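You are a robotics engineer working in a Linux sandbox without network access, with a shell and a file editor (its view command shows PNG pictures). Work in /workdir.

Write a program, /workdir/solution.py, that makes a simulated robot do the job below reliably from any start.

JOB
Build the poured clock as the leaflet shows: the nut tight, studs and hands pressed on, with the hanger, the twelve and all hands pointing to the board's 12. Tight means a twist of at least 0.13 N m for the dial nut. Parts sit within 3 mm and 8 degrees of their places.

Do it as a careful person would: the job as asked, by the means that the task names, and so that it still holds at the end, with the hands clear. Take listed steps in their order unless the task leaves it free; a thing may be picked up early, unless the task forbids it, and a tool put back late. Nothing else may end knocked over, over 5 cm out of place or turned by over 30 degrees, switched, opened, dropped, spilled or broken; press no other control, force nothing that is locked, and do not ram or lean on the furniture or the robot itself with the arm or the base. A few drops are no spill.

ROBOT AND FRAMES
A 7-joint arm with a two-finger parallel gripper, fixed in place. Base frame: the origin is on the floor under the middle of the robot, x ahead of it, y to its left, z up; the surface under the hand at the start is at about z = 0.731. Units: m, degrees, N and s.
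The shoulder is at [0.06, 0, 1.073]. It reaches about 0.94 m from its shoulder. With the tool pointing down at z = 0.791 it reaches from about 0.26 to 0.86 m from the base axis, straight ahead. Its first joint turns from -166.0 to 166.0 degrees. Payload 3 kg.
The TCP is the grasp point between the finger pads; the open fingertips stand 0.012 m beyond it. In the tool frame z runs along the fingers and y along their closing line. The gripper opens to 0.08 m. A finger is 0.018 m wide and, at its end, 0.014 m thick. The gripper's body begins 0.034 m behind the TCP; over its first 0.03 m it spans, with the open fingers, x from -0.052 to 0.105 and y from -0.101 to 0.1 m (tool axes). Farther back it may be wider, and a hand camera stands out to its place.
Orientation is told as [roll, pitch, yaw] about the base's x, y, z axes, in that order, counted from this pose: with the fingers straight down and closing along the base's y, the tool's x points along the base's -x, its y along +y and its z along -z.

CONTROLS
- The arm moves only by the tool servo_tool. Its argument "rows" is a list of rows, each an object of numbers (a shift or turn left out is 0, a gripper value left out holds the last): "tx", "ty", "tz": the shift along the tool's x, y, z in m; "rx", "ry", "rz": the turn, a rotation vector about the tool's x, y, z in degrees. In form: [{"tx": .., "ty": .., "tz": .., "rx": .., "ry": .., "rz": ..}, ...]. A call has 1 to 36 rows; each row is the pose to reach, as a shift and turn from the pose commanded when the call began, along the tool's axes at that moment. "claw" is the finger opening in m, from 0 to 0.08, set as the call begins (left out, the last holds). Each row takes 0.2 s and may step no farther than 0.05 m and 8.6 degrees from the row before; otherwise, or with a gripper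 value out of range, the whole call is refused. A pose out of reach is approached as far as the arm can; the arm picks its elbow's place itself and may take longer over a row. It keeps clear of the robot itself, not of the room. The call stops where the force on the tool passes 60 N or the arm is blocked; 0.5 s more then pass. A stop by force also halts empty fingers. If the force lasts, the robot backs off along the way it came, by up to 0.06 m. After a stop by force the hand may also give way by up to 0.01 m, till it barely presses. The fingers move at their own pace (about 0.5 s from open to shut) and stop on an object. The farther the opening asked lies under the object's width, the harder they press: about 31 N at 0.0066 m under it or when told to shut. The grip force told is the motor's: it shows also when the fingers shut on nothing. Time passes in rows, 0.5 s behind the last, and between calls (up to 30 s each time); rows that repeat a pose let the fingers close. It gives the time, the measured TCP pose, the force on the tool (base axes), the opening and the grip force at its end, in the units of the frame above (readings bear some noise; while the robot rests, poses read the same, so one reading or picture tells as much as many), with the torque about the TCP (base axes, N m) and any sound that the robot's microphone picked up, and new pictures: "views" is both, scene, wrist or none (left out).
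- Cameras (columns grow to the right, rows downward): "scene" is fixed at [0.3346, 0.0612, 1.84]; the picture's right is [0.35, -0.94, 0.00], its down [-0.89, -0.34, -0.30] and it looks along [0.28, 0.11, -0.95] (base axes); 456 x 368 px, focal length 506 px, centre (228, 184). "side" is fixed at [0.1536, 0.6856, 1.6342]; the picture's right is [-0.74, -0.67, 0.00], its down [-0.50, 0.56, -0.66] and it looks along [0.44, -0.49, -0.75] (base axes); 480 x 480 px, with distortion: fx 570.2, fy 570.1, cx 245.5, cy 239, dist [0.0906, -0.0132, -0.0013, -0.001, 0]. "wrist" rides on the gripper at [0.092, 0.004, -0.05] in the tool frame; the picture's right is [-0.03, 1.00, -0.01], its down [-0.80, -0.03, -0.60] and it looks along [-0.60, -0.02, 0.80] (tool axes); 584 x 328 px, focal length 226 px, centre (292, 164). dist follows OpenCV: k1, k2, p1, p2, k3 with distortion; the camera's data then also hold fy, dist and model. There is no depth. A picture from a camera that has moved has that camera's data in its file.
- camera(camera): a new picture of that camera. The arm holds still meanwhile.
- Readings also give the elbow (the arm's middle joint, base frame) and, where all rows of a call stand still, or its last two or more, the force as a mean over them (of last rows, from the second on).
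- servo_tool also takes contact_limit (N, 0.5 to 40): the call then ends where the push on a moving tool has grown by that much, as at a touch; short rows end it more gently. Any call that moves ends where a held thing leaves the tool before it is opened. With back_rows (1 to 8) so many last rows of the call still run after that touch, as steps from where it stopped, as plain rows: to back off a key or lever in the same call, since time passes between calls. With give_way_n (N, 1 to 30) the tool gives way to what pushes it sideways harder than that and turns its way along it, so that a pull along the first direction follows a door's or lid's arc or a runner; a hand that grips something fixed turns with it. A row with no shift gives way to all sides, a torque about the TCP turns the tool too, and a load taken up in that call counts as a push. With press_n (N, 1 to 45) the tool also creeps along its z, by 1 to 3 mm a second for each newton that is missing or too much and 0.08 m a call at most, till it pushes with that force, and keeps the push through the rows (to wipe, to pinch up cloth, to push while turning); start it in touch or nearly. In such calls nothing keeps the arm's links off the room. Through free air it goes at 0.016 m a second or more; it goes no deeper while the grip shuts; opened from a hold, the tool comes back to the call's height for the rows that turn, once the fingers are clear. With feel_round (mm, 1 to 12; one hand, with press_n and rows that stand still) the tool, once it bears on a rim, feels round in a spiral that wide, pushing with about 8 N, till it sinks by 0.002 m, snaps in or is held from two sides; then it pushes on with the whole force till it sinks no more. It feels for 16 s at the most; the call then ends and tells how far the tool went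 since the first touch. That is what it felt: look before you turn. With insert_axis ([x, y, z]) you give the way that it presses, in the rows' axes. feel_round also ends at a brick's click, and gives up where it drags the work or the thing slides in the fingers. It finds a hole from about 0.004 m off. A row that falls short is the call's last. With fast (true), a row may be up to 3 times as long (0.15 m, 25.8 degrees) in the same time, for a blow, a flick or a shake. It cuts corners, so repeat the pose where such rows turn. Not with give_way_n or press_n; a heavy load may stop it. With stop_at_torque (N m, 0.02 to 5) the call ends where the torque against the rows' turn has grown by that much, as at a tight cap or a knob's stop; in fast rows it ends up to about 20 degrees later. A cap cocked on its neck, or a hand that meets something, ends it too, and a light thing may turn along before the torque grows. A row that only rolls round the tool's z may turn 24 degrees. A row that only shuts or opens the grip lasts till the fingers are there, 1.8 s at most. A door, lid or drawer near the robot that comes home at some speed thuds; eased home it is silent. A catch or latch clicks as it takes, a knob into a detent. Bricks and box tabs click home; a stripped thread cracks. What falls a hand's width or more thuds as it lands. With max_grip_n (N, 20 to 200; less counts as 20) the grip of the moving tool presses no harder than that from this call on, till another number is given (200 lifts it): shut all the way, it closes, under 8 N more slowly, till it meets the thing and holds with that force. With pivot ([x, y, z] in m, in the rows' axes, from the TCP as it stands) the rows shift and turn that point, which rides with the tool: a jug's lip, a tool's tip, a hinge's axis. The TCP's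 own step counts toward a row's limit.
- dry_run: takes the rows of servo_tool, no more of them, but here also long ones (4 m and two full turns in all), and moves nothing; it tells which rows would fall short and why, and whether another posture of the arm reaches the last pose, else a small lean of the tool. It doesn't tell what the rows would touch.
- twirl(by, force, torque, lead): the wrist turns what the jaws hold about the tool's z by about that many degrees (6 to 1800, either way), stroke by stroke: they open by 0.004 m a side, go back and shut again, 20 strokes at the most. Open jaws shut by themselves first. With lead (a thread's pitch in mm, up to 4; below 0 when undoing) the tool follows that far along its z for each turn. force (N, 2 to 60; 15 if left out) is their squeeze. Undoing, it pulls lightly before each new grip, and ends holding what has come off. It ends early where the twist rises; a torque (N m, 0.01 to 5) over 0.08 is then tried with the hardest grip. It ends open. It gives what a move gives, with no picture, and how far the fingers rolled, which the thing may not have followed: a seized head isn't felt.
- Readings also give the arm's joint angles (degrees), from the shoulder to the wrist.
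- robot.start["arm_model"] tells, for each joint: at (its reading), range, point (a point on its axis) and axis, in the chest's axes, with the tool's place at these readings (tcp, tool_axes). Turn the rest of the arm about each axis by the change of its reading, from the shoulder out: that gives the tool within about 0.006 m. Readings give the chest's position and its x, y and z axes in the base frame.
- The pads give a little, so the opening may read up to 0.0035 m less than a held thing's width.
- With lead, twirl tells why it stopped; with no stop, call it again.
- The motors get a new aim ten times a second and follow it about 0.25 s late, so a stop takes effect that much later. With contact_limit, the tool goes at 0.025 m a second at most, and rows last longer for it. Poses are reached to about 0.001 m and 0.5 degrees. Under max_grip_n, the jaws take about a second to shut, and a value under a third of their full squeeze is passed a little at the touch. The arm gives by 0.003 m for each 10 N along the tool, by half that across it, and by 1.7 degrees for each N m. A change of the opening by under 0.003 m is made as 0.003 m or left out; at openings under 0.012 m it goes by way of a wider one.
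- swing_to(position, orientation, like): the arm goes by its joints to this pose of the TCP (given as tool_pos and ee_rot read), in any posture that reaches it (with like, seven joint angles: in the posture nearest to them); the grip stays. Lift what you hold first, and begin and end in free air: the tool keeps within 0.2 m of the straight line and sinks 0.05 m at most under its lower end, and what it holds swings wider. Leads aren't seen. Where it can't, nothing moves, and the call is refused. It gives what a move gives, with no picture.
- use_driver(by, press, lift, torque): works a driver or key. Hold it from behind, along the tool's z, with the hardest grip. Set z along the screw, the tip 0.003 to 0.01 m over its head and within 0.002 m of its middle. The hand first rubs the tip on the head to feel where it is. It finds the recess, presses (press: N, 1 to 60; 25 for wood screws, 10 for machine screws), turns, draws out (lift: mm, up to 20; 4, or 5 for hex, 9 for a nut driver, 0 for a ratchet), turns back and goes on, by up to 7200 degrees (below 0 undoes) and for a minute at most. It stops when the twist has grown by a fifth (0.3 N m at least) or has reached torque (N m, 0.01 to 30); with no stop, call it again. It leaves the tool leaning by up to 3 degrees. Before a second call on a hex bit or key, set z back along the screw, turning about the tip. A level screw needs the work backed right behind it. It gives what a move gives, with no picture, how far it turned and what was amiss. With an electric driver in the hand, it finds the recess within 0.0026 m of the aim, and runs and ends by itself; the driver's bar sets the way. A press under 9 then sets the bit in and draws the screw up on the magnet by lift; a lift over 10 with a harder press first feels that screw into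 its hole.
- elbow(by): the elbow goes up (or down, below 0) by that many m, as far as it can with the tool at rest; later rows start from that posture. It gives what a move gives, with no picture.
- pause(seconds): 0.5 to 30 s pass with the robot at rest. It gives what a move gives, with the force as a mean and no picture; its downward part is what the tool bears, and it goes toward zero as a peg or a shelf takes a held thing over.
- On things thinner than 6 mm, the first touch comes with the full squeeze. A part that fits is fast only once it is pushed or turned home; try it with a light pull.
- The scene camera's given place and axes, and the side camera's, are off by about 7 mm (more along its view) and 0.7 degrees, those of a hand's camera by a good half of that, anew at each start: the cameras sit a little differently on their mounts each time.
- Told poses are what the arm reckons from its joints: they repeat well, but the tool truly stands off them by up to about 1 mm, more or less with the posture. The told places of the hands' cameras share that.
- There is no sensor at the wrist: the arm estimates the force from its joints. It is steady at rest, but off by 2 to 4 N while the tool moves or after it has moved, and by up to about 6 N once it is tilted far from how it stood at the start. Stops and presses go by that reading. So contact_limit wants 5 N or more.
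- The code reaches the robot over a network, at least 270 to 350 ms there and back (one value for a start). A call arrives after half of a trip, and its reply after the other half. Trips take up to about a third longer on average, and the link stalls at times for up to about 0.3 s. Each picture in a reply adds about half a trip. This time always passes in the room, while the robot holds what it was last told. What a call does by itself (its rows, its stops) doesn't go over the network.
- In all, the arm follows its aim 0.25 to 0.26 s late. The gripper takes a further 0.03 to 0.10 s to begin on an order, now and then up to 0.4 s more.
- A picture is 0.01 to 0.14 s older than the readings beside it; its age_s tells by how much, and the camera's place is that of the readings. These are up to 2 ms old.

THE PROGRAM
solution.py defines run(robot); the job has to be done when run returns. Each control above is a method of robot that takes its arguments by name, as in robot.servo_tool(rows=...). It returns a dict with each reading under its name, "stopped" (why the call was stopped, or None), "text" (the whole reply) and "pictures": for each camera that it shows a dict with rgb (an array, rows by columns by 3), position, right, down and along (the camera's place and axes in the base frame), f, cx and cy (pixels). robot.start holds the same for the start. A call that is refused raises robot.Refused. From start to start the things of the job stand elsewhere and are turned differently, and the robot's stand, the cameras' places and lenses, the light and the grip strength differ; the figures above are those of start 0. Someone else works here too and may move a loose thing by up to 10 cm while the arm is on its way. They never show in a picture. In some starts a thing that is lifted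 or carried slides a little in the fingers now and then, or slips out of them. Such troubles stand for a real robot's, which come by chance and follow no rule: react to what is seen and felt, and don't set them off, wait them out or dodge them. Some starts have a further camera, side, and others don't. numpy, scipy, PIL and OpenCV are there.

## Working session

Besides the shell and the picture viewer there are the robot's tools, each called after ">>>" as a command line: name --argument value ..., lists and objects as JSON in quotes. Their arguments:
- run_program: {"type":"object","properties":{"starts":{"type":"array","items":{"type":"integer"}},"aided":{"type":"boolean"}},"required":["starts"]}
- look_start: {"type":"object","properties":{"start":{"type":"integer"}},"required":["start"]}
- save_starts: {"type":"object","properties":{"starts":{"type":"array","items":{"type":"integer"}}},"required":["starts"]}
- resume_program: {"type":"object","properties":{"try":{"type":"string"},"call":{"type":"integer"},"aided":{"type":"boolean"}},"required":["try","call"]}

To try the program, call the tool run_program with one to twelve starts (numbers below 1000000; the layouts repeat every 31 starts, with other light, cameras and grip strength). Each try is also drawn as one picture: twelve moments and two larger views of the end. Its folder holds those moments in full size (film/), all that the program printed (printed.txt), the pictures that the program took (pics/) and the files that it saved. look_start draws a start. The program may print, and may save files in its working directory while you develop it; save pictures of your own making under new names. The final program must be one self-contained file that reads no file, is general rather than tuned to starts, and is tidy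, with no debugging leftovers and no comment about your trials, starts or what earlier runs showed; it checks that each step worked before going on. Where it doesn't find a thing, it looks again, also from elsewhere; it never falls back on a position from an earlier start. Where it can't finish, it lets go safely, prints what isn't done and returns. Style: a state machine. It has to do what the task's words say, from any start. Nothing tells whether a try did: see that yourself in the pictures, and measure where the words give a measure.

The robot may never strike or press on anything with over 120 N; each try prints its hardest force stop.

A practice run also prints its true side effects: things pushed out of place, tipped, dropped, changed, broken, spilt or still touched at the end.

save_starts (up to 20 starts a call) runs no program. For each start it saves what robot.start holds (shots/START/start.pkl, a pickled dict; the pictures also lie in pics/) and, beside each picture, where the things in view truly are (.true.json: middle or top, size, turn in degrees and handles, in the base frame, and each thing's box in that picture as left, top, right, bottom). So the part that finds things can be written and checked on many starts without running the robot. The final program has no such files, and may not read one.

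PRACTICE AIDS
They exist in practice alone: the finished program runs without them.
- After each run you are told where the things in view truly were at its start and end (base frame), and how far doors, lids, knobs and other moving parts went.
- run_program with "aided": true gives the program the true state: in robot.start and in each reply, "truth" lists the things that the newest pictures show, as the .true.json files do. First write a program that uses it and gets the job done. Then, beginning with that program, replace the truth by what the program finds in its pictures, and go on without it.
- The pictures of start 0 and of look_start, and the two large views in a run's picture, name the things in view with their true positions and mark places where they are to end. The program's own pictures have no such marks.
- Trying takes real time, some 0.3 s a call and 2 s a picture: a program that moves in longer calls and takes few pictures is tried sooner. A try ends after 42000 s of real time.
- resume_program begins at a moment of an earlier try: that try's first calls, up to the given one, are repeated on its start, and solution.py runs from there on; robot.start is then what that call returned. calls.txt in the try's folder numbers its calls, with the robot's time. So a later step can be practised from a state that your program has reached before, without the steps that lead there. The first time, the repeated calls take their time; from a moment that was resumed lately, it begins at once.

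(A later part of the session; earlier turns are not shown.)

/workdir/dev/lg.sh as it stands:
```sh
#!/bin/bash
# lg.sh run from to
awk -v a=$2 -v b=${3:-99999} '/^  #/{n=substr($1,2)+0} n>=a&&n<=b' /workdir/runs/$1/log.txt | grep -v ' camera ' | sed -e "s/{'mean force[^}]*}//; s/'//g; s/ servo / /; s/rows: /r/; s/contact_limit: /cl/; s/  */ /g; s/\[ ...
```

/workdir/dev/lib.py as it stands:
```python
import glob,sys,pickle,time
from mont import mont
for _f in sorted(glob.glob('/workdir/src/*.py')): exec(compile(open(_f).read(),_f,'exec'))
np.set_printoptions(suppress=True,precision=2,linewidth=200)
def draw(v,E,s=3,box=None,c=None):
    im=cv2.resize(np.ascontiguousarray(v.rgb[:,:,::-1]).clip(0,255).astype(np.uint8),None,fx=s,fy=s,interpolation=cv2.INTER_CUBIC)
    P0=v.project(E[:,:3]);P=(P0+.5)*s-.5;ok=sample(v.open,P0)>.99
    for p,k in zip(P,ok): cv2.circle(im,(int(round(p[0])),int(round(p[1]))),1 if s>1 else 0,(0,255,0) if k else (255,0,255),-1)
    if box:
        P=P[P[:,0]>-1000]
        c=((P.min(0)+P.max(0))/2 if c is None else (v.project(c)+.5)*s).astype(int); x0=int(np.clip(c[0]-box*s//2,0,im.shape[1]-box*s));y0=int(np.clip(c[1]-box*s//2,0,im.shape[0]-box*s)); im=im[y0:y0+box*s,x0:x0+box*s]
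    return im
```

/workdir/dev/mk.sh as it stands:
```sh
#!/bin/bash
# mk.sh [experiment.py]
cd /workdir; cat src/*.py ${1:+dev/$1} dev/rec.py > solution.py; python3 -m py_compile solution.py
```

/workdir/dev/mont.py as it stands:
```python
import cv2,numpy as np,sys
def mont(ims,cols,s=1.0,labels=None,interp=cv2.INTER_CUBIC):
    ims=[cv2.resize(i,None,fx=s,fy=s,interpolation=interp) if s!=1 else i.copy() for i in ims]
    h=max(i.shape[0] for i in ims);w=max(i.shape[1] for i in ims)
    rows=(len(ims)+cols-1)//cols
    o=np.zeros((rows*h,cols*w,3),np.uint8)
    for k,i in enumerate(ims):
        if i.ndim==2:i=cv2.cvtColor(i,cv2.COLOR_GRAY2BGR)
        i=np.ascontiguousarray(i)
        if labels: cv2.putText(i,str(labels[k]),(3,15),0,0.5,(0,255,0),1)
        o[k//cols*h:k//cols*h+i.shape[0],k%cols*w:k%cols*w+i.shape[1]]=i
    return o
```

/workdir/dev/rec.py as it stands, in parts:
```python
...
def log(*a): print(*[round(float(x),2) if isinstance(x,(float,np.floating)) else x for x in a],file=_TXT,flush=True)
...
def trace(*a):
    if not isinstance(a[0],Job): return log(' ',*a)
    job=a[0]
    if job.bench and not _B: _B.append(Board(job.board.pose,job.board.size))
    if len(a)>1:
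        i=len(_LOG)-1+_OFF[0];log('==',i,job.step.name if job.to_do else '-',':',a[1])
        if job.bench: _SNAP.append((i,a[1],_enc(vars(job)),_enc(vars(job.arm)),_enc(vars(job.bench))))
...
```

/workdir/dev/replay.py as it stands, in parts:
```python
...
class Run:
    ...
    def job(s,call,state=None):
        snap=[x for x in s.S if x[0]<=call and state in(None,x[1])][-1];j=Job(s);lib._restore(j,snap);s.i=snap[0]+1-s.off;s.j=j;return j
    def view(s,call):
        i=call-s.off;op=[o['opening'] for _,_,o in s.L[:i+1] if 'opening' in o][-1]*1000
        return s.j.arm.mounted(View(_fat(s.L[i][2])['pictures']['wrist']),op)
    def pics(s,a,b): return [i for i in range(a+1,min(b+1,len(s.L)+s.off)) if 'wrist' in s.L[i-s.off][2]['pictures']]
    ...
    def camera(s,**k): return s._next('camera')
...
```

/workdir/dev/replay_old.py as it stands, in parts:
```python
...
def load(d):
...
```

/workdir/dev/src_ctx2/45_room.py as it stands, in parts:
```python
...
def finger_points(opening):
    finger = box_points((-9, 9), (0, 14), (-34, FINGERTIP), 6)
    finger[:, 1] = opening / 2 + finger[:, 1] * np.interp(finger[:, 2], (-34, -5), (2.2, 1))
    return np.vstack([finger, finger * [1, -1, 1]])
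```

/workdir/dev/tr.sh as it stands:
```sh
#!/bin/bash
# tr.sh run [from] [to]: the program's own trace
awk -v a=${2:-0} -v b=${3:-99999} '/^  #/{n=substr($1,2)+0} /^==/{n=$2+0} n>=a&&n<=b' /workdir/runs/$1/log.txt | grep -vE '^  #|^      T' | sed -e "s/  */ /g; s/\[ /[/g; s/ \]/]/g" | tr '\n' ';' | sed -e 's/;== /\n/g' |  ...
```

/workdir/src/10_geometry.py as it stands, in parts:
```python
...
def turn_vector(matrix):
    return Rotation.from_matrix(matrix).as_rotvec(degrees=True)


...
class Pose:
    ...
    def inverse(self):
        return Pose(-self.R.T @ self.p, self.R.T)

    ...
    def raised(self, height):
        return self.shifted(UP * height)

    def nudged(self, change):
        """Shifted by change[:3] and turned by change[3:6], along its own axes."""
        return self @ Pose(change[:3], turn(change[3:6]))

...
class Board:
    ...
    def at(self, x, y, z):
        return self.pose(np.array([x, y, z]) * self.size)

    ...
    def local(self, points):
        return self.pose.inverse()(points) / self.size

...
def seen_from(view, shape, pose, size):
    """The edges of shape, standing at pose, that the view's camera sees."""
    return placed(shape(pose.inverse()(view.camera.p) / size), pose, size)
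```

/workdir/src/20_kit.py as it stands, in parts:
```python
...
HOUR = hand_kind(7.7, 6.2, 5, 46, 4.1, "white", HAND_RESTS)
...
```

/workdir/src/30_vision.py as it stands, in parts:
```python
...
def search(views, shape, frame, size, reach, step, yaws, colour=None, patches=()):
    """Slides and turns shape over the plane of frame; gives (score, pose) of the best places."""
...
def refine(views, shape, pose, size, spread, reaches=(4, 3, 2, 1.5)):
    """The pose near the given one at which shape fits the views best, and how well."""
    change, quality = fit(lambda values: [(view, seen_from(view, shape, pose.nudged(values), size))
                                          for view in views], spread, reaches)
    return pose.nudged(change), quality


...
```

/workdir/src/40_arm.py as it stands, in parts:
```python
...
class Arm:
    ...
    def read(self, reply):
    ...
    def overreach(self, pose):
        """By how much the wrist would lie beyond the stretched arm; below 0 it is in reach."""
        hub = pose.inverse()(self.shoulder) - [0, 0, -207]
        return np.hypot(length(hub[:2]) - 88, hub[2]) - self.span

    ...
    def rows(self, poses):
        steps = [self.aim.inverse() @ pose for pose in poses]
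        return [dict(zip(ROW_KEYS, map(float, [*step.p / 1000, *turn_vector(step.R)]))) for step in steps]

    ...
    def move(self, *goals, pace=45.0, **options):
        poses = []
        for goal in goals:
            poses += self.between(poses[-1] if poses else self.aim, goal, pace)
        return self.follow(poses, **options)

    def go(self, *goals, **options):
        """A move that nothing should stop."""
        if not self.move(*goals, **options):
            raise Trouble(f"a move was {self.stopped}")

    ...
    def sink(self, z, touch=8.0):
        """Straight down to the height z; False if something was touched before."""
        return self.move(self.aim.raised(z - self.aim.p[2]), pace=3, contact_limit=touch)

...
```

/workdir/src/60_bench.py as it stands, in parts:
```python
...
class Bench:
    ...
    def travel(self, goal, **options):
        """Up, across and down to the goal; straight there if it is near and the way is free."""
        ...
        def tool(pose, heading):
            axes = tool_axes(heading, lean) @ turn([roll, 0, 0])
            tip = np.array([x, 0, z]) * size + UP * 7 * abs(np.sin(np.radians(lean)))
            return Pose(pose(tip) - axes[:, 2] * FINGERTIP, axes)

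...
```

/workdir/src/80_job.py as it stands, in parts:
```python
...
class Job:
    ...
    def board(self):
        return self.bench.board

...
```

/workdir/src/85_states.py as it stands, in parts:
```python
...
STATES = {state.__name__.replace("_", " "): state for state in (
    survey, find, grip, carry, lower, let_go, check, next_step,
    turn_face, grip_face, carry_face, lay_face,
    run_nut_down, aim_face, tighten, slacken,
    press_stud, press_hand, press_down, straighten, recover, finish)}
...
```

```bash
cd /workdir && cat dev/show.py dev/replay.py dev/res.py; bash dev/tr.sh 029_start17 330 376 1200;  grep " camera " runs/029_start17/log.txt | awk '{n=substr($1,2)+0} n>360&&n<378{printf "%s ",$1}'
```

```text
import sys,pickle,cv2,numpy as np
from mont import mont
# show.py run calls|a-b ... [crop=x0,y0,x1,y1] [s=2] [cols=4]
a=sys.argv[1:];o=dict(x.split('=') for x in a if '=' in x);a=[x for x in a if '=' not in x]
ims=[];lab=[]
for x in a:
    if 'start' in x: L,S,off=pickle.load(open(f'/workdir/runs/{x}/log.pkl','rb'));continue
    r=x.split('-')
    for i in range(max(int(r[0]),off),min(int(r[-1])+1,len(L)+off)):
      for c,p in L[i-off][2]['pictures'].items():
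        im=cv2.imdecode(p['rgb'],1)[:,:,::-1]
        if 'crop' in o: x0,y0,x1,y1=map(int,o['crop'].split(','));im=im[y0:y1,x0:x1]
        ims.append(im);lab.append(str(i))
cv2.imwrite('/workdir/v/a.png',mont(ims,int(o.get('cols',4)),float(o.get('s',1)),lab))
from lib import *
import os
_d=os.getcwd();os.chdir('/tmp');_t=open('/workdir/dev/rec.py').read();import lib
exec(_t[:_t.index('_run=run')],vars(lib));os.chdir(_d)
lib.log=lambda *a:print(*[round(float(x),2) if isinstance(x,(float,np.floating)) else x for x in a])
np.set_printoptions(suppress=True,precision=2,linewidth=200)
def _fat(o): return {**o,'pictures':{c:{**p,'rgb':cv2.imdecode(p['rgb'],1)} for c,p in o['pictures'].items()}}
class Run:
    class Refused(Exception): pass
    def __init__(s,d):
        s.L,s.S,s.off=pickle.load(open(f'/workdir/runs/{d}/log.pkl','rb'));s.start=_fat(s.L[0][2]);s.i=1
    def job(s,call,state=None):
        snap=[x for x in s.S if x[0]<=call and state in(None,x[1])][-1];j=Job(s);lib._restore(j,snap);s.i=snap[0]+1-s.off;s.j=j;return j
    def view(s,call):
        i=call-s.off;op=[o['opening'] for _,_,o in s.L[:i+1] if 'opening' in o][-1]*1000
        return s.j.arm.mounted(View(_fat(s.L[i][2])['pictures']['wrist']),op)
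    def pics(s,a,b): return [i for i in range(a+1,min(b+1,len(s.L)+s.off)) if 'wrist' in s.L[i-s.off][2]['pictures']]
    def _next(s,n):
        while s.L[s.i][0]!=n: s.i+=1
        s.i+=1;return _fat(s.L[s.i-1][2])
    def camera(s,**k): return s._next('camera')
    def servo_tool(s,**k): return s._next('servo_tool')
# res.py RUN CALL [state]: builds solution.py so that it resumes at the state that began at that call
import sys,pickle,base64,os,glob
d=glob.glob(f'/workdir/runs/{sys.argv[1]}')[0];n=int(sys.argv[2])
L,S,off=pickle.load(open(d+'/log.pkl','rb'))
st={k:v for k,v in L[0][2].items() if k not in('truth','text')};st['pictures']={c:{**p,'rgb':None} for c,p in st['pictures'].items()}
snap=list([s for s in S if s[0]==n][0])
if len(sys.argv)>3: snap[1]=sys.argv[3]
os.system('/workdir/dev/mk.sh '+os.environ.get('EXP',''))
open('/workdir/solution.py','a').write(f'\nimport base64\n_RES=_pk.loads(base64.b64decode({base64.b64encode(pickle.dumps((st,snap)))!r}))\n');print('resume',snap[:2])
== 330 stud at 9 : find; examine 0.24 0.32 [-138.3 -328.7 12.3] -75.0; examine 0.27 0.35 [-138.4 -329. 12.] 0.0; examine 0.41 0.24 [-141.9 -179.5 12.] 0.0; examine 0.35 0.21 [-141.7 -226.1 12.] 0.0; examine 0.26 0.24 [-143.5 -272. 12.] 0.0; examine 0.46 0.53 [47.1 -86. 12.] 0.0; examine 0.22 0.53 [28.9 -70.7 -0.] 0.0; examine 0.19 0.62 [56.8 -76.3 -16.] 0.0; examine 1.0 0.53 [-70.7 -98. 12.] 0.0; examine 0.98 0.65 [-66.7 -103. -0.] 0.0; examine 0.9 0.53 [-61.1 -107.9 -16.] 0.0; TROUBLE find it is nowhere to be seen
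376 stud at 9 : recover;

#362 #364 #366 #368 #370 #372 #374 #376 
```

```bash
cd /workdir/dev && bash tr.sh 029_start20 366 410 1200; python3 show.py 029_start17 374 029_start22 373 029_start20 400-402 crop=100,20,484,328 s=1.5 cols=2
```

```text
 sight 0.87 [0.4 0.4] -3.03 0.89 [0.1 -0.1]; check 1.14 0.72 [0.1 -0.2 0.4] -3.03
366 stud at 6 : next step
366 stud at 9 : find; examine 0.3 0.21 [-143.1 -322.6 12.] 0.0; examine 0.36 0.24 [-142.4 -181.6 12.] 0.0; examine 0.32 0.26 [-143. -228.1 12.] 0.0; examine 0.32 0.21 [-142.6 -275.4 12.] 0.0; examine 0.04 0.32 [22.1 -115.3 -16.] 0.0; examine 0.11 0.35 [-23. -78.2 12.] 0.0; examine 0.01 0.26 [-2.9 -114.4 0.] 0.0; examine 0.17 0.18 [50.5 -45.8 12.] 0.0; examine 0.11 0.29 [43.7 -50.8 -0.] 0.0; examine 0.21 0.68 [55.5 -60.2 -16.] 0.0; TROUBLE find it is nowhere to be seen
410 stud at 9 : recover;
```

View /workdir/v/a.png

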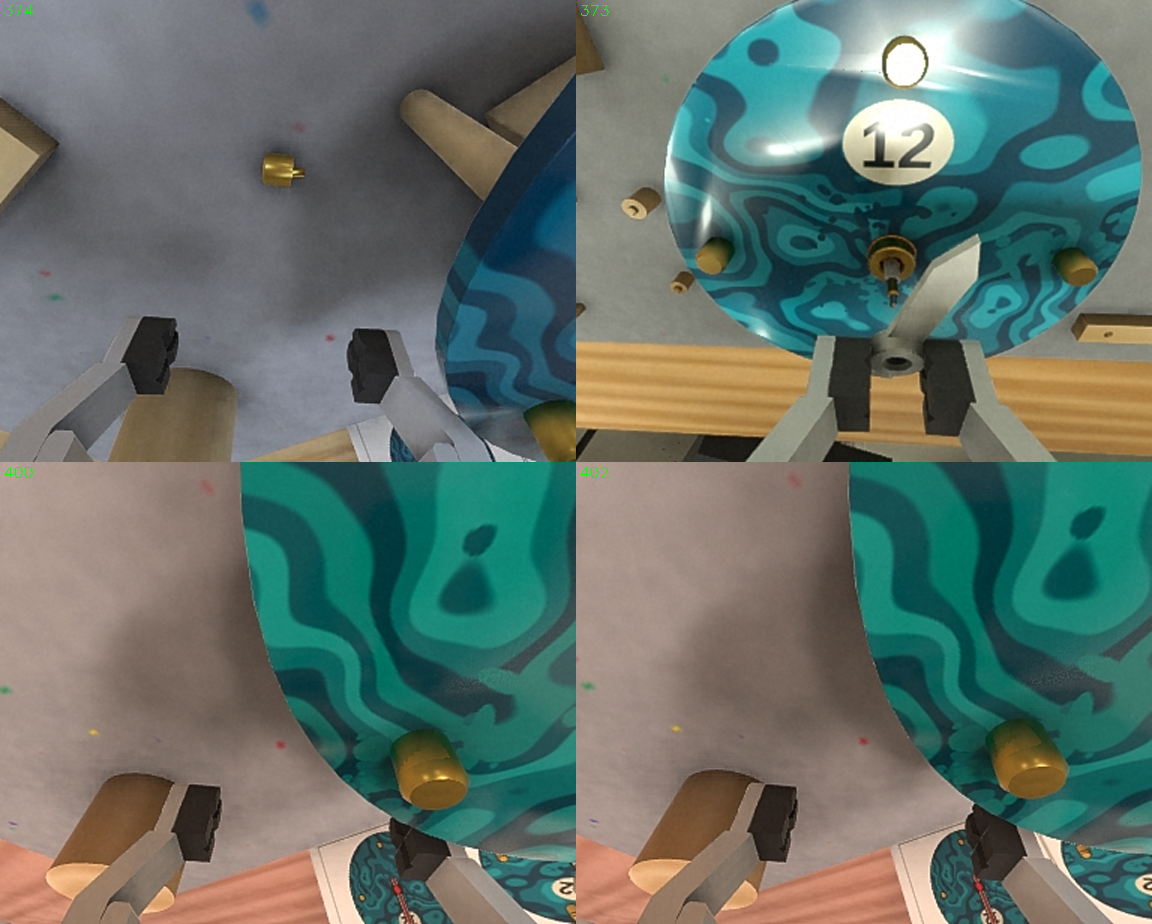

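```bash
cd /workdir/dev && grep -h -B1 "face in hand" ../runs/029_start{11,16,21}/log.txt ../runs/028_start6/log.txt | grep camera | cut -c1-70; python3 - <<'E'
import cv2,pickle,numpy as np
from mont import mont
ims=[]
for r in ('029_start16','029_start21','028_start6'):
    L,S,off=pickle.load(open(f'/workdir/runs/{r}/log.pkl','rb'))
    for n,k,o in L[1:]:
        for c,p in o['pictures'].items():
            if c!='wrist': ims.append(cv2.resize(cv2.imdecode(p['rgb'],1)[:368,:456,::-1],None,fx=1.4,fy=1.4))
cv2.imwrite('/workdir/v/a.png',mont(ims[:4],2,1,['']*4))
E
```

```text
  #82 camera {'camera': 'scene'} 
  #94 camera {'camera': 'scene'} 
  #75 camera {'camera': 'scene'} 
  #77 camera {'camera': 'side'} 
```

View /workdir/v/a.png

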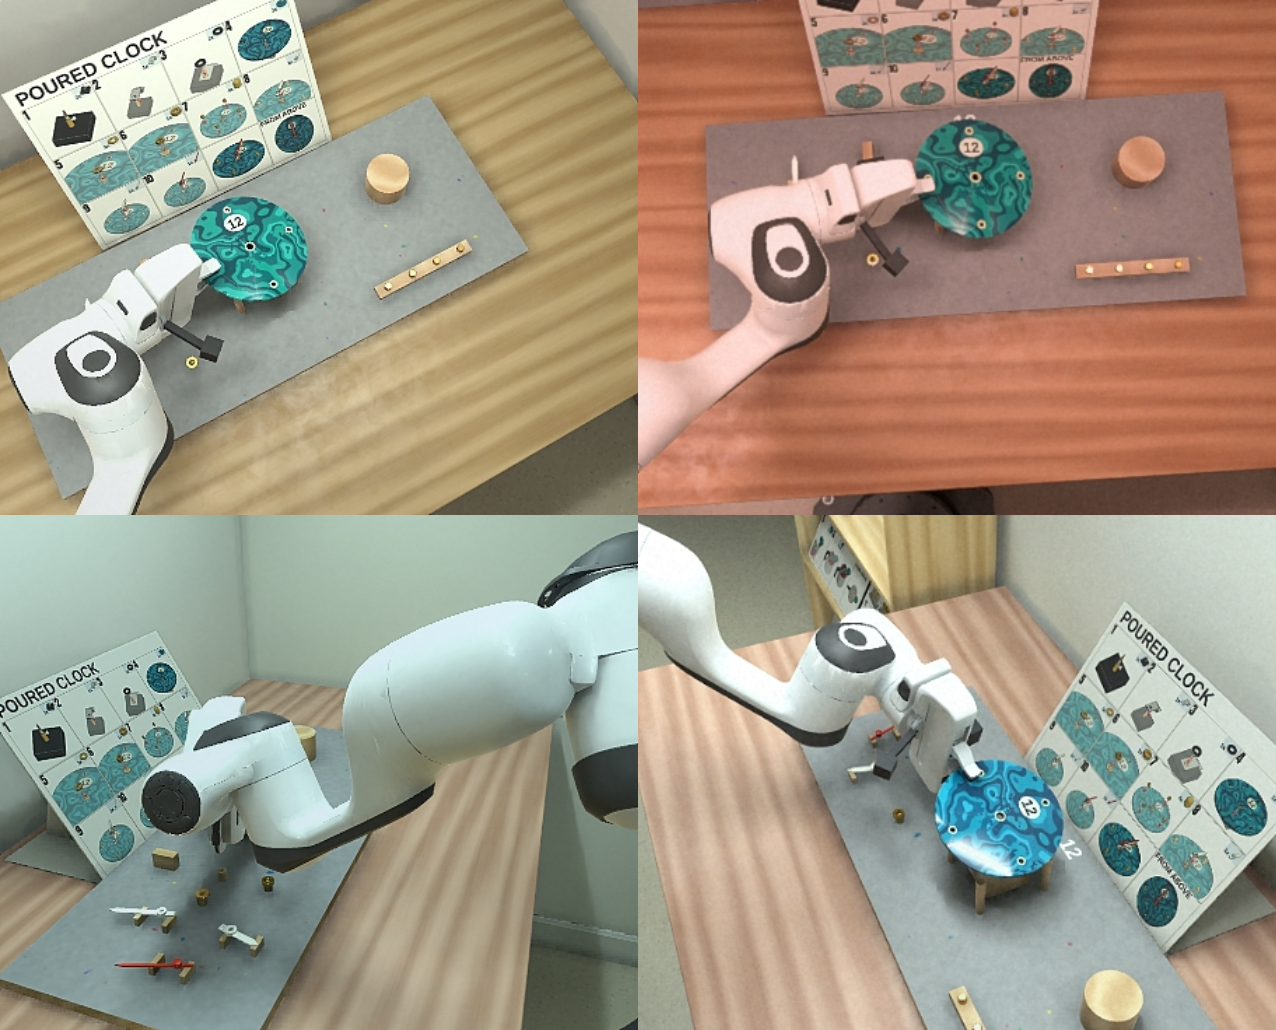

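```bash
cd /workdir/dev && cat x2.py | head -30; cat > x3.py <<'E'

def x3(job):
    arm,b=job.arm,job.board
    for lean in (45,55,62,69,76):
        t=b.tool(-170,-90,40,80,lean)
        if lean==45:
            r=job.robot.dry_run(rows=arm.rows([t.raised(100),t]));trace('dry',r)
            r=job.robot.dry_run(rows=arm.rows([b.tool(100,-400,40,170,70)]));trace('dry',r)
            job.bench.travel(t,claw=0.024)
        arm.go(t)
        arm.sink(b.at(0,0,5)[2],touch=6)
        trace('lean',lean,b.local(arm.pose(finger_points(24)))[:,2].min(),arm.reply['moment'],arm.reply['joint angles'])
        arm.go(t)
    job.robot.camera(camera='scene')
    r=job.robot.elbow(by=0.1);trace(r['text'])
    return None
STATES['x3']=x3
E
EXP=x3.py python3 res.py 029_start17 330 x3
```

```text
def exp(job):
    arm,bench=job.arm,job.bench
    for depth in (3.5,8,14):
        job.sight_clock()
        angle=-job.askew(job.face)
        if abs(angle)<1.5: break
        stroke=twisting_stroke(bench,job.face,angle)
        bench.travel(stroke[0].raised(30),claw=0.08)
        arm.go(stroke[0].raised(8))
        arm.move(stroke[0].raised(-4),pace=3,contact_limit=9)
        arm.go(stroke[0].raised(-depth),pace=3)
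        arm.follow([p.raised(-depth) for p in stroke])
        trace('twisted',depth,arm.force,arm.reply['moment'])
        arm.go(arm.aim.raised(45),pace=8)
    job.sight_clock()
STATES['exp']=exp
resume [330, 'x3']
```

>>> resume_program --try "029_start17" --call 330 --aided true

```text
start 17: the program ran to its end; ended at 1031 s after 268 calls; force stops 2, the hardest at 137 N; side effects: none; picture: runs/030_start17/film.png
truly, at the start (base frame, m): clock hanger middle [0.759, 0.332, 0.762], turned -54.0 degrees; rubber washer middle [0.673, 0.27, 0.76], turned -54.0 degrees; poured clock face middle [0.961, -0.037, 0.8], turned -57.0 degrees; brass washer middle [0.639, 0.317, 0.76], turned 132.0 degrees; dial nut middle [0.615, 0.226, 0.758], turned -64.0 degrees; hour stud middle [0.776, -0.063, 0.758], turned -67.0 degrees; hour stud middle [0.802, -0.1, 0.758], turned -50.0 degrees; hour stud middle [0.829, -0.137, 0.758], turned -180.0 degrees; hour stud middle [0.856, -0.174, 0.758], turned -155.0 degrees; hour hand middle [0.536, 0.318, 0.76], turned 106.0 degrees; minute hand middle [0.651, 0.397, 0.76], turned -54.0 degrees; second hand middle [0.557, 0.414, 0.761], turned -54.0 degrees
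truly, at the end (base frame, m): clock hanger middle [0.796, 0.165, 0.801], turned -57.0 degrees; rubber washer middle [0.78, 0.155, 0.81], turned -71.0 degrees; poured clock face middle [0.78, 0.155, 0.814], turned -54.0 degrees; brass washer middle [0.779, 0.155, 0.818], turned 124.0 degrees; dial nut middle [0.78, 0.155, 0.822], turned 89.0 degrees; hour stud middle [0.836, 0.196, 0.82], turned 8.0 degrees; hour stud middle [0.82, 0.099, 0.82], turned -50.0 degrees; hour stud middle [0.724, 0.115, 0.82], turned -180.0 degrees; hour stud middle [0.786, 0.038, 0.749], turned 169.0 degrees; hour hand middle [0.535, 0.317, 0.76], turned 106.0 degrees; minute hand middle [0.651, 0.397, 0.76], turned -54.0 degrees; second hand middle [0.557, 0.414, 0.761], turned -54.0 degrees; clock movement middle [0.78, 0.155, 0.818], turned -54.0 degrees; clock work board middle [0.764, 0.143, 0.77], turned -54.0 degrees; clock leaflet middle [0.976, 0.297, 0.861], turned -54.0 degrees
stud at 9, x3: a move was stopped in row 1: the force on the tool passed its limit at 137 N (the readings are from after the stop); the commanded pose is now the measured one
stud at 9, find: it is nowhere to be seen
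stud at 9, find: it is nowhere to be seen
stud at 9, find: it is nowhere to be seen
stud at 9, find: it is nowhere to be seen
stud at 9, find: it is nowhere to be seen
Not done: stud at 9, hour hand, minute hand, second hand
```

```bash
cd /workdir/dev && bash lg.sh 030_start17 331 350 900 | grep -v "^ T " | head -32 | cut -c1-900; python3 - <<'E'
import pickle
L,S,off=pickle.load(open('/workdir/runs/030_start17/log.pkl','rb'))
for i in range(3,20): print(i+off,L[i][2].get('joint angles'),L[i][2].get('elbow'))
E
```

```text
 #331 dry_run {r2} every row is in reach
 dry {stopped: None, text: every row is in reach, every row is in reach: , truth: [{name: hanger, centre: [0.796, 0.165, 0.801], size: [0.023, 0.06, 0.016], yaw: -57.0, tilt: 0, foot_top_z: [0.792, 0.809]}, {name: rubber, centre: [0.78, 0.154, 0.81], size: [0.023, 0.023, 0.002], yaw: -72.0, tilt: 0, foot_top_z: [0.809, 0.811]}, {name: poured clock face, centre: [0.78, 0.155, 0.814], size: [0.175, 0.174, 0.006], yaw: -54.0, tilt: 0, foot_top_z: [0.811, 0.817]}, {name: brass washer, centre: [0.779, 0.154, 0.818], size: [0.019, 0.019, 0.002], yaw: 124.0, tilt: 0, foot_top_z: [0.817, 0.819]}, {name: dial nut, centre: [0.78, 0.154, 0.822], size: [0.017, 0.017, 0.006], yaw: 88.0, tilt: 0, foot_top_z: [0.819, 0.825]}, {name: hour stud, centre: [0.836, 0.195, 0.82], size: [0.012, 0.012, 0.015], yaw: 8.0, tilt: 0, foot_top_z: [0.812, 0.827]}, {name: hour stud, centre: [0.821, 0.099, 0.82], size: 
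 #332 dry_run {r1} would fall short: row 1 (row 1: the arm is stretched; short by 0.334 m and 125.0 degrees; no clear posture reaches the last pose from here)
 dry {stopped: None, text: would fall short: row 1 (row 1: the arm is stretched; short by 0.334 m and 125.0 degrees; no clear posture reaches the last pose from here), would fall short: row 1 (row 1: the arm is stretched; short by 0.334 m and 125.0 degrees; no clear posture reaches the last pose from here), truth: [{name: hanger, centre: [0.796, 0.165, 0.801], size: [0.023, 0.06, 0.016], yaw: -57.0, tilt: 0, foot_top_z: [0.792, 0.809]}, {name: rubber, centre: [0.78, 0.154, 0.81], size: [0.023, 0.023, 0.002], yaw: -72.0, tilt: 0, foot_top_z: [0.809, 0.811]}, {name: poured clock face, centre: [0.78, 0.155, 0.814], size: [0.175, 0.174, 0.006], yaw: -54.0, tilt: 0, foot_top_z: [0.811, 0.817]}, {name: brass washer, centre: [0.779, 0.154, 0.818], size: [0.019, 0.019, 0.002], yaw: 124.0, tilt: 0, foot_top_z: [0.817, 0.819]}, {name: dial nut, centre: [0.78, 0.154, 0.822], size: [0.017, 0.017, 0.
 #333 645s {r14, claw: 0.024} [-169.3 -90.5 39.8] [0. -45.2 80.2] F [0.6, 0.6, -0.2] o 24.0 0.0 {stops so far: 1, the hardest at 60 N}
 #334 646s {r1} [-169.7 -90.4 39.5] [0.1 -45.1 80. ] F [0.2, 0.8, -0.4] o 24.0 0.2 {stops so far: 1, the hardest at 60 N}
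 #335 648s {r12, cl6} [-169.5 -90.6 34.4] [0.1 -44.9 80. ] F [-0.3, 0.6, -0.2] o 24.0 0.1 stopped in row 4: touch
 lean 45 19.11 [-0.15, -0.08, -0.04] [-6.8, 57.0, -5.7, 76.5, 39.5, 81.3, -145.6]
 #336 649s {r1} [-170.2 -89.7 39.8] [0.1 -45. 80. ] F [-0.1, 1.8, -1.5] o 24.0 0.1 {stops so far: 1, the hardest at 60 N}
 #337 650s {r2} [-169.4 -93.3 48.2] [-0.1 -52.5 79.4] F [-3.9, 1.0, 16.7] o 24.0 0.0 {stops so far: 1, the hardest at 60 N}
 #338 652s {r12, cl6} [-169. -92.9 47.4] [-0.1 -51.7 79.3] F [-0.4, 1.4, 1.3] o 24.0 0.0 stopped in row 3: touch
 lean 55 32.43 [-0.3, -0.34, 0.04] [-10.5, 59.7, -3.3, 71.3, 41.0, 88.4, -144.4]
 #339 653s {r1} [-169.1 -94.1 48.3] [0. -52.7 79.3] F [-6.4, 2.2, 20.1] o 24.0 0.0 {stops so far: 1, the hardest at 60 N}
 #340 654s {r1} [-168.7 -97.2 54.2] [-0.5 -56.1 79. ] F [-10.0, 3.8, 32.5] o 24.0 0.1 {stops so far: 1, the hardest at 60 N}
 #341 655s {r12, cl6} [-166.1 -97.8 53.5] [-0.6 -54.9 79. ] F [1.5, 2.0, 1.6] o 24.0 0.1 stopped in row 3: touch
 lean 62 38.71 [-0.28, -0.11, 0.19] [-12.5, 61.8, -1.7, 67.5, 41.7, 91.8, -143.2]
 #342 656s {r2} [-169.3 -98.9 54.6] [-1.6 -56.3 80.4] F [-0.9, 0.6, 32.2] o 24.0 0.1 {stops so far: 1, the hardest at 60 N}
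 #343 658s {r2} [-164.1 -107.7 66.7] [-1.5 -62. 78.6] F [-6.9, 2.5, 44.6] o 24.0 0.0 {stops so far: 1, the hardest at 60 N}
 #344 659s {r12, cl6} [-163.2 -108.6 65.1] [-1.4 -60.3 79. ] F [0.1, 2.0, 0.6] o 24.0 0.0 stopped in row 1: touch
 lean 69 50.58 [-0.21, -0.12, -0.02] [-15.8, 66.5, 0.9, 59.2, 42.8, 98.4, -140.5]
 #345 660s {r2} [-165.9 -107.2 65.1] [-2.3 -61.2 80.7] F [1.0, -1.3, 46.3] o 24.0 0.1 {stops so far: 1, the hardest at 60 N}
 #346 661s {r1} [-160. -113.5 68.3] [-1.5 -59.2 79. ] F [3.1, -0.2, 1.7] o 24.0 0.1 stopped in row 1: the force on the tool passed its limit at 137 N (the readings are from after the stop); the commanded pose is now the measured one {stops so far: 2, the hardest at 137 N, stopped in row 1: the force on the tool passed its limit at 137 N (the readings are from after the stop); the commanded pose is now the measured one}
 TROUBLE x3 a move was stopped in row 1: the force on the tool passed its limit at 137 N (the readings are from after the stop); the commanded pose is now the measured one
== 346 stud at 9 : recover
 #347 662s {r1, claw: 0.024} [-161.1 -112.7 68.1] [-2. -62.7 79.5] F [0.2, 3.1, 2.1] o 24.0 0.1 {stops so far: 2, the hardest at 137 N}
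 #348 664s {r4} [-168. -143.9 83.6] [-2. -62.9 79.5] F [0.2, 1.1, 1.0] o 24.0 0.1 {stops so far: 2, the hardest at 137 N}
 #349 665s {r3} [-170.3 -150.4 183.1] [-1.8 -62.9 79.3] F [0.0, 1.0, -0.8] o 24.0 0.1 {stops so far: 2, the hardest at 137 N}
== 349 stud at 9 : find
 #350 670s {r18, claw: 0.06} [-128.4 -278.4 59.1] [3.8 -1.3 0.3] F [-0.1, 0.1, 2.0] o 60.1 0.0 {stops so far: 2, the hardest at 137 N}
333 [-6.8, 56.5, -5.8, 76.6, 39.6, 81.9, -145.6] [0.366, -0.045, 1.1789]
334 [-6.8, 56.4, -5.8, 76.8, 39.6, 81.7, -145.6] [0.366, -0.045, 1.1789]
335 [-6.8, 57.0, -5.7, 76.5, 39.5, 81.3, -145.6] [0.367, -0.045, 1.176]
336 [-6.9, 56.2, -5.6, 77.1, 39.5, 81.6, -145.6] [0.3651, -0.045, 1.1801]
337 [-10.8, 60.3, -3.3, 70.2, 41.3, 89.6, -144.4] [0.3691, -0.0631, 1.1578]
338 [-10.5, 59.7, -3.3, 71.3, 41.0, 88.4, -144.4] [0.3682, -0.062, 1.162]
339 [-11.1, 60.7, -2.9, 69.7, 41.0, 89.8, -144.0] [0.3691, -0.065, 1.1561]
340 [-12.9, 62.6, -1.7, 66.5, 42.1, 93.2, -143.1] [0.3699, -0.0731, 1.145]
341 [-12.5, 61.8, -1.7, 67.5, 41.7, 91.8, -143.2] [0.369, -0.0707, 1.15]
342 [-13.4, 62.8, -1.1, 66.0, 41.6, 93.5, -143.7] [0.3701, -0.0759, 1.1442]
343 [-16.3, 67.4, 1.1, 58.2, 43.8, 99.7, -140.1] [0.371, -0.0889, 1.1181]
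344 [-15.8, 66.5, 0.9, 59.2, 42.8, 98.4, -140.5] [0.3709, -0.0869, 1.123]
345 [-16.2, 67.4, 1.3, 58.1, 42.5, 99.6, -141.0] [0.3709, -0.0889, 1.1179]
346 [-15.8, 66.6, 1.0, 58.1, 42.2, 98.2, -139.9] [0.3711, -0.087, 1.1233]
347 [-17.2, 69.5, 2.3, 54.3, 43.1, 101.5, -139.1] [0.371, -0.093, 1.106]
348 [-19.6, 76.8, 3.2, 39.0, 42.2, 108.7, -134.6] [0.3689, -0.105, 1.0649]
349 [-20.9, 66.3, 4.5, 44.8, 42.5, 112.3, -131.0] [0.363, -0.1092, 1.1252]
```

```bash
cd /workdir/dev && cat > x3.py <<'E'

def x3(job):
    arm,b=job.arm,job.board
    for lean in (45,55,62,69,76):
        t=b.tool(-170,-90,50,80-180,-lean)
        if lean==45: job.bench.travel(t,claw=0.024)
        if not arm.move(t,contact_limit=8): break
        arm.sink(b.at(0,0,5)[2],touch=6)
        trace('lean',lean,b.local(arm.pose(finger_points(24)))[:,2].min(),arm.reply['moment'],arm.reply['joint angles'])
        arm.go(t)
    job.robot.camera(camera='scene')
    arm.go(arm.aim.raised(20))
    r=job.robot.elbow(by=0.1);trace(r['text'][:700])
    return None
STATES['x3']=x3
E
EXP=x3.py python3 res.py 029_start17 330 x3
```

```text
resume [330, 'x3']
```

>>> resume_program --try "029_start17" --call 330 --aided true

```text
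start 17: the program ran to its end; ended at 676 s after 20 calls; force stops 0; side effects: none; picture: runs/031_start17/film.png
truly, at the start (base frame, m): clock hanger middle [0.759, 0.332, 0.762], turned -54.0 degrees; rubber washer middle [0.673, 0.27, 0.76], turned -54.0 degrees; poured clock face middle [0.961, -0.037, 0.8], turned -57.0 degrees; brass washer middle [0.639, 0.317, 0.76], turned 132.0 degrees; dial nut middle [0.615, 0.226, 0.758], turned -64.0 degrees; hour stud middle [0.776, -0.063, 0.758], turned -67.0 degrees; hour stud middle [0.802, -0.1, 0.758], turned -50.0 degrees; hour stud middle [0.829, -0.137, 0.758], turned -180.0 degrees; hour stud middle [0.856, -0.174, 0.758], turned -155.0 degrees; hour hand middle [0.536, 0.318, 0.76], turned 106.0 degrees; minute hand middle [0.651, 0.397, 0.76], turned -54.0 degrees; second hand middle [0.557, 0.414, 0.761], turned -54.0 degrees
truly, at the end (base frame, m): poured clock face middle [0.78, 0.155, 0.814], turned -54.0 degrees; brass washer middle [0.779, 0.154, 0.818], turned 124.0 degrees; dial nut middle [0.78, 0.154, 0.822], turned 88.0 degrees; hour stud middle [0.836, 0.195, 0.82], turned 8.0 degrees; hour stud middle [0.821, 0.099, 0.82], turned -50.0 degrees; hour stud middle [0.724, 0.114, 0.82], turned -180.0 degrees; hour stud middle [0.786, 0.038, 0.749], turned 169.0 degrees; hour hand middle [0.535, 0.317, 0.76], turned 106.0 degrees; minute hand middle [0.651, 0.397, 0.76], turned -54.0 degrees; second hand middle [0.557, 0.414, 0.761], turned -54.0 degrees; clock work board middle [0.764, 0.143, 0.77], turned -54.0 degrees; clock movement middle [0.78, 0.154, 0.818], turned -54.0 degrees; clock leaflet middle [0.976, 0.297, 0.861], turned -54.0 degrees
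```

```bash
cd /workdir/dev && bash lg.sh 031_start17 331 350 130 | grep -v "^ T " | head -42
```

```text
 #331 646s {r21, claw: 0.024} [-163.1 -88.5 146.7] [5.3 42.3 -91.9] F [0.5, 1.6, 0.5] o 24.0 0.0 {stops so far: 1, the hardest at 
 #332 647s {r4, claw: 0.024} [-169.6 -89.9 49.9] [-0.1 45. -99.8] F [-0.5, 1.0, 0.2] o 24.0 0.2 {stops so far: 1, the hardest at 6
 #333 648s {r1, cl8} [-169.9 -89.7 49.9] [-0.1 44.9 -99.9] F [0.1, 0.6, -0.1] o 24.0 0.0 {stops so far: 1, the hardest at 60 N}
 #334 652s {r15, cl6} [-169.9 -89.8 16.6] [-0.2 44.9 -99.9] F [-0.9, 0.8, 1.2] o 24.0 0.1 stopped in row 13: touch
 lean 45 1.29 [-0.1, -0.29, 0.09] [8.1, 63.5, -28.0, 73.7, 57.6, 89.6, 27.5]
 #335 653s {r1} [-169.7 -89.6 49.1] [-0.2 44.9 -100.4] F [0.2, 1.1, -0.6] o 24.0 0.0 {stops so far: 1, the hardest at 60 N}
 #336 654s {r2, cl8} [-170.2 -89.8 50.3] [0.1 54.9 -100.1] F [0.2, 1.3, -0.4] o 24.0 0.0 {stops so far: 1, the hardest at 60 N}
 #337 658s {r15, cl6} [-170. -90.8 17.8] [0.1 54.7 -100.2] F [0.1, 1.3, 1.4] o 24.0 0.0 stopped in row 12: touch
 lean 55 3.04 [-0.18, -0.06, 0.09] [1.0, 68.3, -23.3, 64.7, 58.7, 98.6, 29.8]
 #338 659s {r1} [-169.9 -89.5 49.9] [0.1 55.3 -99.7] F [-0.4, 1.6, -0.5] o 24.0 0.0 {stops so far: 1, the hardest at 60 N}
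 #339 660s {r1, cl8} [-169.8 -89.8 50.1] [0.5 62.3 -99.3] F [-0.5, 1.8, 0.0] o 24.0 0.0 {stops so far: 1, the hardest at 60 N}
 #340 663s {r15, cl6} [-170.1 -90. 26.5] [0.5 62.2 -99.4] F [-0.4, 1.3, 0.7] o 24.0 0.0 stopped in row 10: touch
 lean 62 12.45 [-0.15, -0.02, 0.04] [-4.0, 72.3, -19.5, 57.0, 59.3, 105.9, 32.4]
 #341 664s {r1} [-169.7 -89.4 50.5] [-0.5 62.2 -100.3] F [0.7, 1.7, 0.3] o 24.0 0.0 {stops so far: 1, the hardest at 60 N}
 #342 665s {r2, cl8} [-169.3 -89.6 49.9] [-0.3 69. -100.2] F [-0.4, 1.7, 0.2] o 24.0 0.0 {stops so far: 1, the hardest at 60 N}
 #343 668s {r15, cl6} [-169.6 -89.4 34.3] [-0.3 68.9 -100.3] F [-0.4, 2.1, 0.7] o 24.0 0.1 stopped in row 8: touch
 lean 69 21.18 [-0.09, -0.07, 0.01] [-8.4, 77.1, -15.9, 48.9, 60.6, 112.3, 36.4]
 #344 669s {r1} [-169.7 -90. 49.7] [-0.3 69. -100.3] F [0.4, 0.7, -1.1] o 24.0 0.0 {stops so far: 1, the hardest at 60 N}
 #345 670s {r2, cl8} [-169.9 -90.4 50.3] [-0.4 76. -100.2] F [0.2, 1.4, 1.0] o 24.0 0.2 {stops so far: 1, the hardest at 60 N}
 #346 672s {r15, cl6} [-169.7 -90.8 41.6] [-0.4 75.9 -100.3] F [0.6, 1.6, 0.9] o 24.0 0.0 stopped in row 5: touch
 lean 76 29.58 [-0.17, -0.08, 0.04] [-13.6, 86.2, -11.2, 33.8, 62.9, 119.7, 43.6]
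 #347 673s {r1} [-170.8 -89.8 49.8] [-0.3 76.4 -100.2] F [-0.2, 1.5, -0.8] o 24.0 0.0 {stops so far: 1, the hardest at 60 N}
 #349 675s {r1} [-171.1 -89.3 71.2] [-0.2 76.4 -100.1] F [-0.6, 0.7, 1.0] o 24.0 0.1 {stops so far: 1, the hardest at 60 N}
 #350 676s elbow {by: 0.1} [-170.8 -89.6 70.4] [-0.4 76.5 -100.2] F [-0.2, 1.5, 0.6] o 24.0 0.0 {out of reach, approached as far a
 clock: 676.2
tool_pos: [0.6962, -0.0128, 0.8106]
ee_rot: [-0.4, 76.5, -64.4]
force: [-0.2, 1.5, 0.6]
moment: [-0.17, -0.05, -0.02]
opening: 0.024
grip_force: 0.0
joint angles: [-12.3, 79.0, -11.8, 43.3, 62.3, 119.5, 41.4]
elbow: [0.375, -0.086, 1.054]
out of reach, approached as far as the arm can: row 1
chest position: [0.0001, 0.0001, 1.0729]
chest axes: [[1.0, 0.0, 0.0], [0.0, 1.0, 0.0], [0.0, 0.0, 1.0]]
stops so far: 1, the hardest at 60 N
```

```bash
cd /workdir/dev && cat ed.py lib.py; cat > t13.py <<'E'
from replay import *
r=Run('029_start11');j=r.job(98)
for i in (105,107,109):
    o=r.L[i][2];j.arm.read(o);print(i,o['tool_pos'],o['joint angles'],j.arm.overreach(j.arm.pose))
r=Run('029_start22');j=r.job(369,'carry');v=r.view(373);kind=HOUR;size=j.board.size
for call,pic in((369,373),(404,408),(490,494)):
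  j=r.job(call,'carry');v=r.view(r.pics(call,call+7)[0]);exp=v.tool@j.hold
  for tilt in range(-16,17,8):
    s,o=search([v],kind.shape,exp.nudged([0,0,0,0,tilt,0]),size,(8,1),0.5,np.arange(-30,31,2.),kind.colour,kind.patches)[0]
    seen,q=refine([v],kind.shape,o,size,[3,.5,1,0,6,5],(5,4,3,2));d=exp.inverse()@seen
    print(call,tilt,round(s,2),round(q,2),d.p,turn_vector(d.R))
E
OMP_NUM_THREADS=1 python3 t13.py
```

```text
def sub(name,a,b):
    import glob
    path=glob.glob(f'/workdir/src/{name}*.py')[0]
    t=open(path).read(); assert t.count(a)==1,(path,a,t.count(a)); open(path,'w').write(t.replace(a,b))
def redef(name,head,new):
    """replaces the def/class that starts with head (with its indent)"""
    import glob,re
    path=glob.glob(f'/workdir/src/{name}*.py')[0];t=open(path).read();assert t.count('\n'+head)==1,(head,t.count('\n'+head))
    a=t.index('\n'+head)+1;ind=len(head)-len(head.lstrip())
    m=re.search(r'\n+ {0,%d}[^ \n]'%ind,t[a:]);b=a+m.start() if m else len(t)-1
    open(path,'w').write(t[:a]+new.strip('\n')+t[b:])
import glob,sys,pickle,time
from mont import mont
for _f in sorted(glob.glob('/workdir/src/*.py')): exec(compile(open(_f).read(),_f,'exec'))
np.set_printoptions(suppress=True,precision=2,linewidth=200)
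def draw(v,E,s=3,box=None,c=None):
    im=cv2.resize(np.ascontiguousarray(v.rgb[:,:,::-1]).clip(0,255).astype(np.uint8),None,fx=s,fy=s,interpolation=cv2.INTER_CUBIC)
    P0=v.project(E[:,:3]);P=(P0+.5)*s-.5;ok=sample(v.open,P0)>.99
    for p,k in zip(P,ok): cv2.circle(im,(int(round(p[0])),int(round(p[1]))),1 if s>1 else 0,(0,255,0) if k else (255,0,255),-1)
    if box:
        P=P[P[:,0]>-1000]
        c=((P.min(0)+P.max(0))/2 if c is None else (v.project(c)+.5)*s).astype(int); x0=int(np.clip(c[0]-box*s//2,0,im.shape[1]-box*s));y0=int(np.clip(c[1]-box*s//2,0,im.shape[0]-box*s)); im=im[y0:y0+box*s,x0:x0+box*s]
    return im
105 [0.5698, 0.6001, 1.0041] [45.9, 66.0, 14.2, 23.9, -12.1, 92.3, -38.0] -0.3980703384605704
107 [0.6429, 0.5304, 1.0023] [39.9, 62.6, 7.1, 29.9, -5.7, 89.1, -46.2] -0.26112530002478707
109 [0.5859, 0.5895, 1.0021] [47.1, 62.8, 3.2, 29.6, -2.0, 88.7, -41.0] -0.10906576012575897
369 -16 0.52 0.6 [7.79 0.28 2.29] [  1.74 -14.59 -11.51]
369 -8 0.66 0.67 [ 5.27 -0.27  1.4 ] [  1.07  -7.61 -14.62]
369 0 0.57 0.66 [4.52 0.12 0.88] [ -1.26  -6.48 -16.2 ]
369 8 0.55 0.51 [ 2.99  0.34 -0.14] [ -2.08   7.53 -28.61]
369 16 0.49 0.46 [ 2.31 -0.31 -0.18] [ -4.56  13.38 -28.02]
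404 -16 0.37 0.52 [7.39 0.66 1.1 ] [ -0.65 -16.17   4.65]
404 -8 0.4 0.49 [6.64 0.64 1.21] [-0.34 -3.82  2.79]
404 0 0.52 0.48 [ 4.89  0.42 -0.25] [0.   2.61 0.92]
404 8 0.58 0.83 [ 1.15 -0.05 -0.17] [ 0.01 13.93  0.09]
404 16 0.69 0.86 [ 0.94 -0.1  -0.3 ] [ 0.01 14.41  0.08]
490 -16 0.38 0.5 [6.37 0.21 1.5 ] [ -0.66 -17.87   5.18]
490 -8 0.44 0.4 [ 7.15  0.41 -0.37] [-0.17 -2.62  1.06]
490 0 0.49 0.58 [ 2.43  0.09 -0.68] [ 0.    6.36 -0.02]
490 8 0.56 0.88 [-0.23  0.04  0.13] [-0.07 15.63 -0.96]
490 16 0.65 0.91 [-0.33  0.02  0.02] [-0.14 15.98 -0.96]
```

```bash
cd /workdir/dev && bash lg.sh 029_start22 369 372 | cut -c1-110; cat > t13.py <<'E'
from replay import *
r=Run('029_start22');kind=HOUR
j=r.job(369,'carry');size=j.board.size;v=r.view(373);exp=v.tool@j.hold;ims=[]
for g in ([5.27,-.27,1.4,1,-7.6,-14.6],[1,0,0,0,-7,-17]):
    seen,q=refine([v],kind.shape,exp.nudged(g),size,[3,.5,1,0,6,5],(5,4,3,2));d=exp.inverse()@seen
    print(round(q,2),d.p,turn_vector(d.R))
    ims.append(draw(v,seen_from(v,kind.shape,exp.nudged(g),size),4,140))
cv2.imwrite('/workdir/v/a.png',mont(ims,2,1,['','']))
E
OMP_NUM_THREADS=1 python3 t13.py
```

```text
 #369 648s {r1, claw: 0.0} [-92.7 280.2 27.4] [0.2 0.2 -8.9] F [-1.1, -1.3, 2.9] o 14.3 58.8 
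 hold [0. -0.2 12.8] -0.99 58.8
== 369 hour hand : carry
 #370 649s {r3} [-92.9 279.9 52. ] [0.2 0.2 -8.9] F [-1.2, -0.7, -0.5] o 14.3 59.8 
 T hour hand [-107.4 283.2 41.6] yaw 171 tilt 0 z [38.5 44.6]
 #371 654s {r21} [-33.4 100.1 144.5] [0.1 0.1 112.5] F [-1.7, -0.2, 0.8] o 14.3 59.1 
 T hour hand [-28.1 87.6 134.2] yaw -67 tilt 0 z [131.2 137.2]
 #372 658s {r11} [0.4 0.7 133. ] [-0.1 0. -179.7] F [-0.3, -1.4, 1.2] o 14.0 59.2 
 T hour hand [14.8 -2.8 124.1] yaw -17 tilt 6 z [117.1 130.2]
0.64 [ 5.78 -0.05  1.75] [  0.96  -7.91 -14.67]
0.83 [ 1.41 -0.15 -0.84] [  0.    -7.04 -17.15]
```

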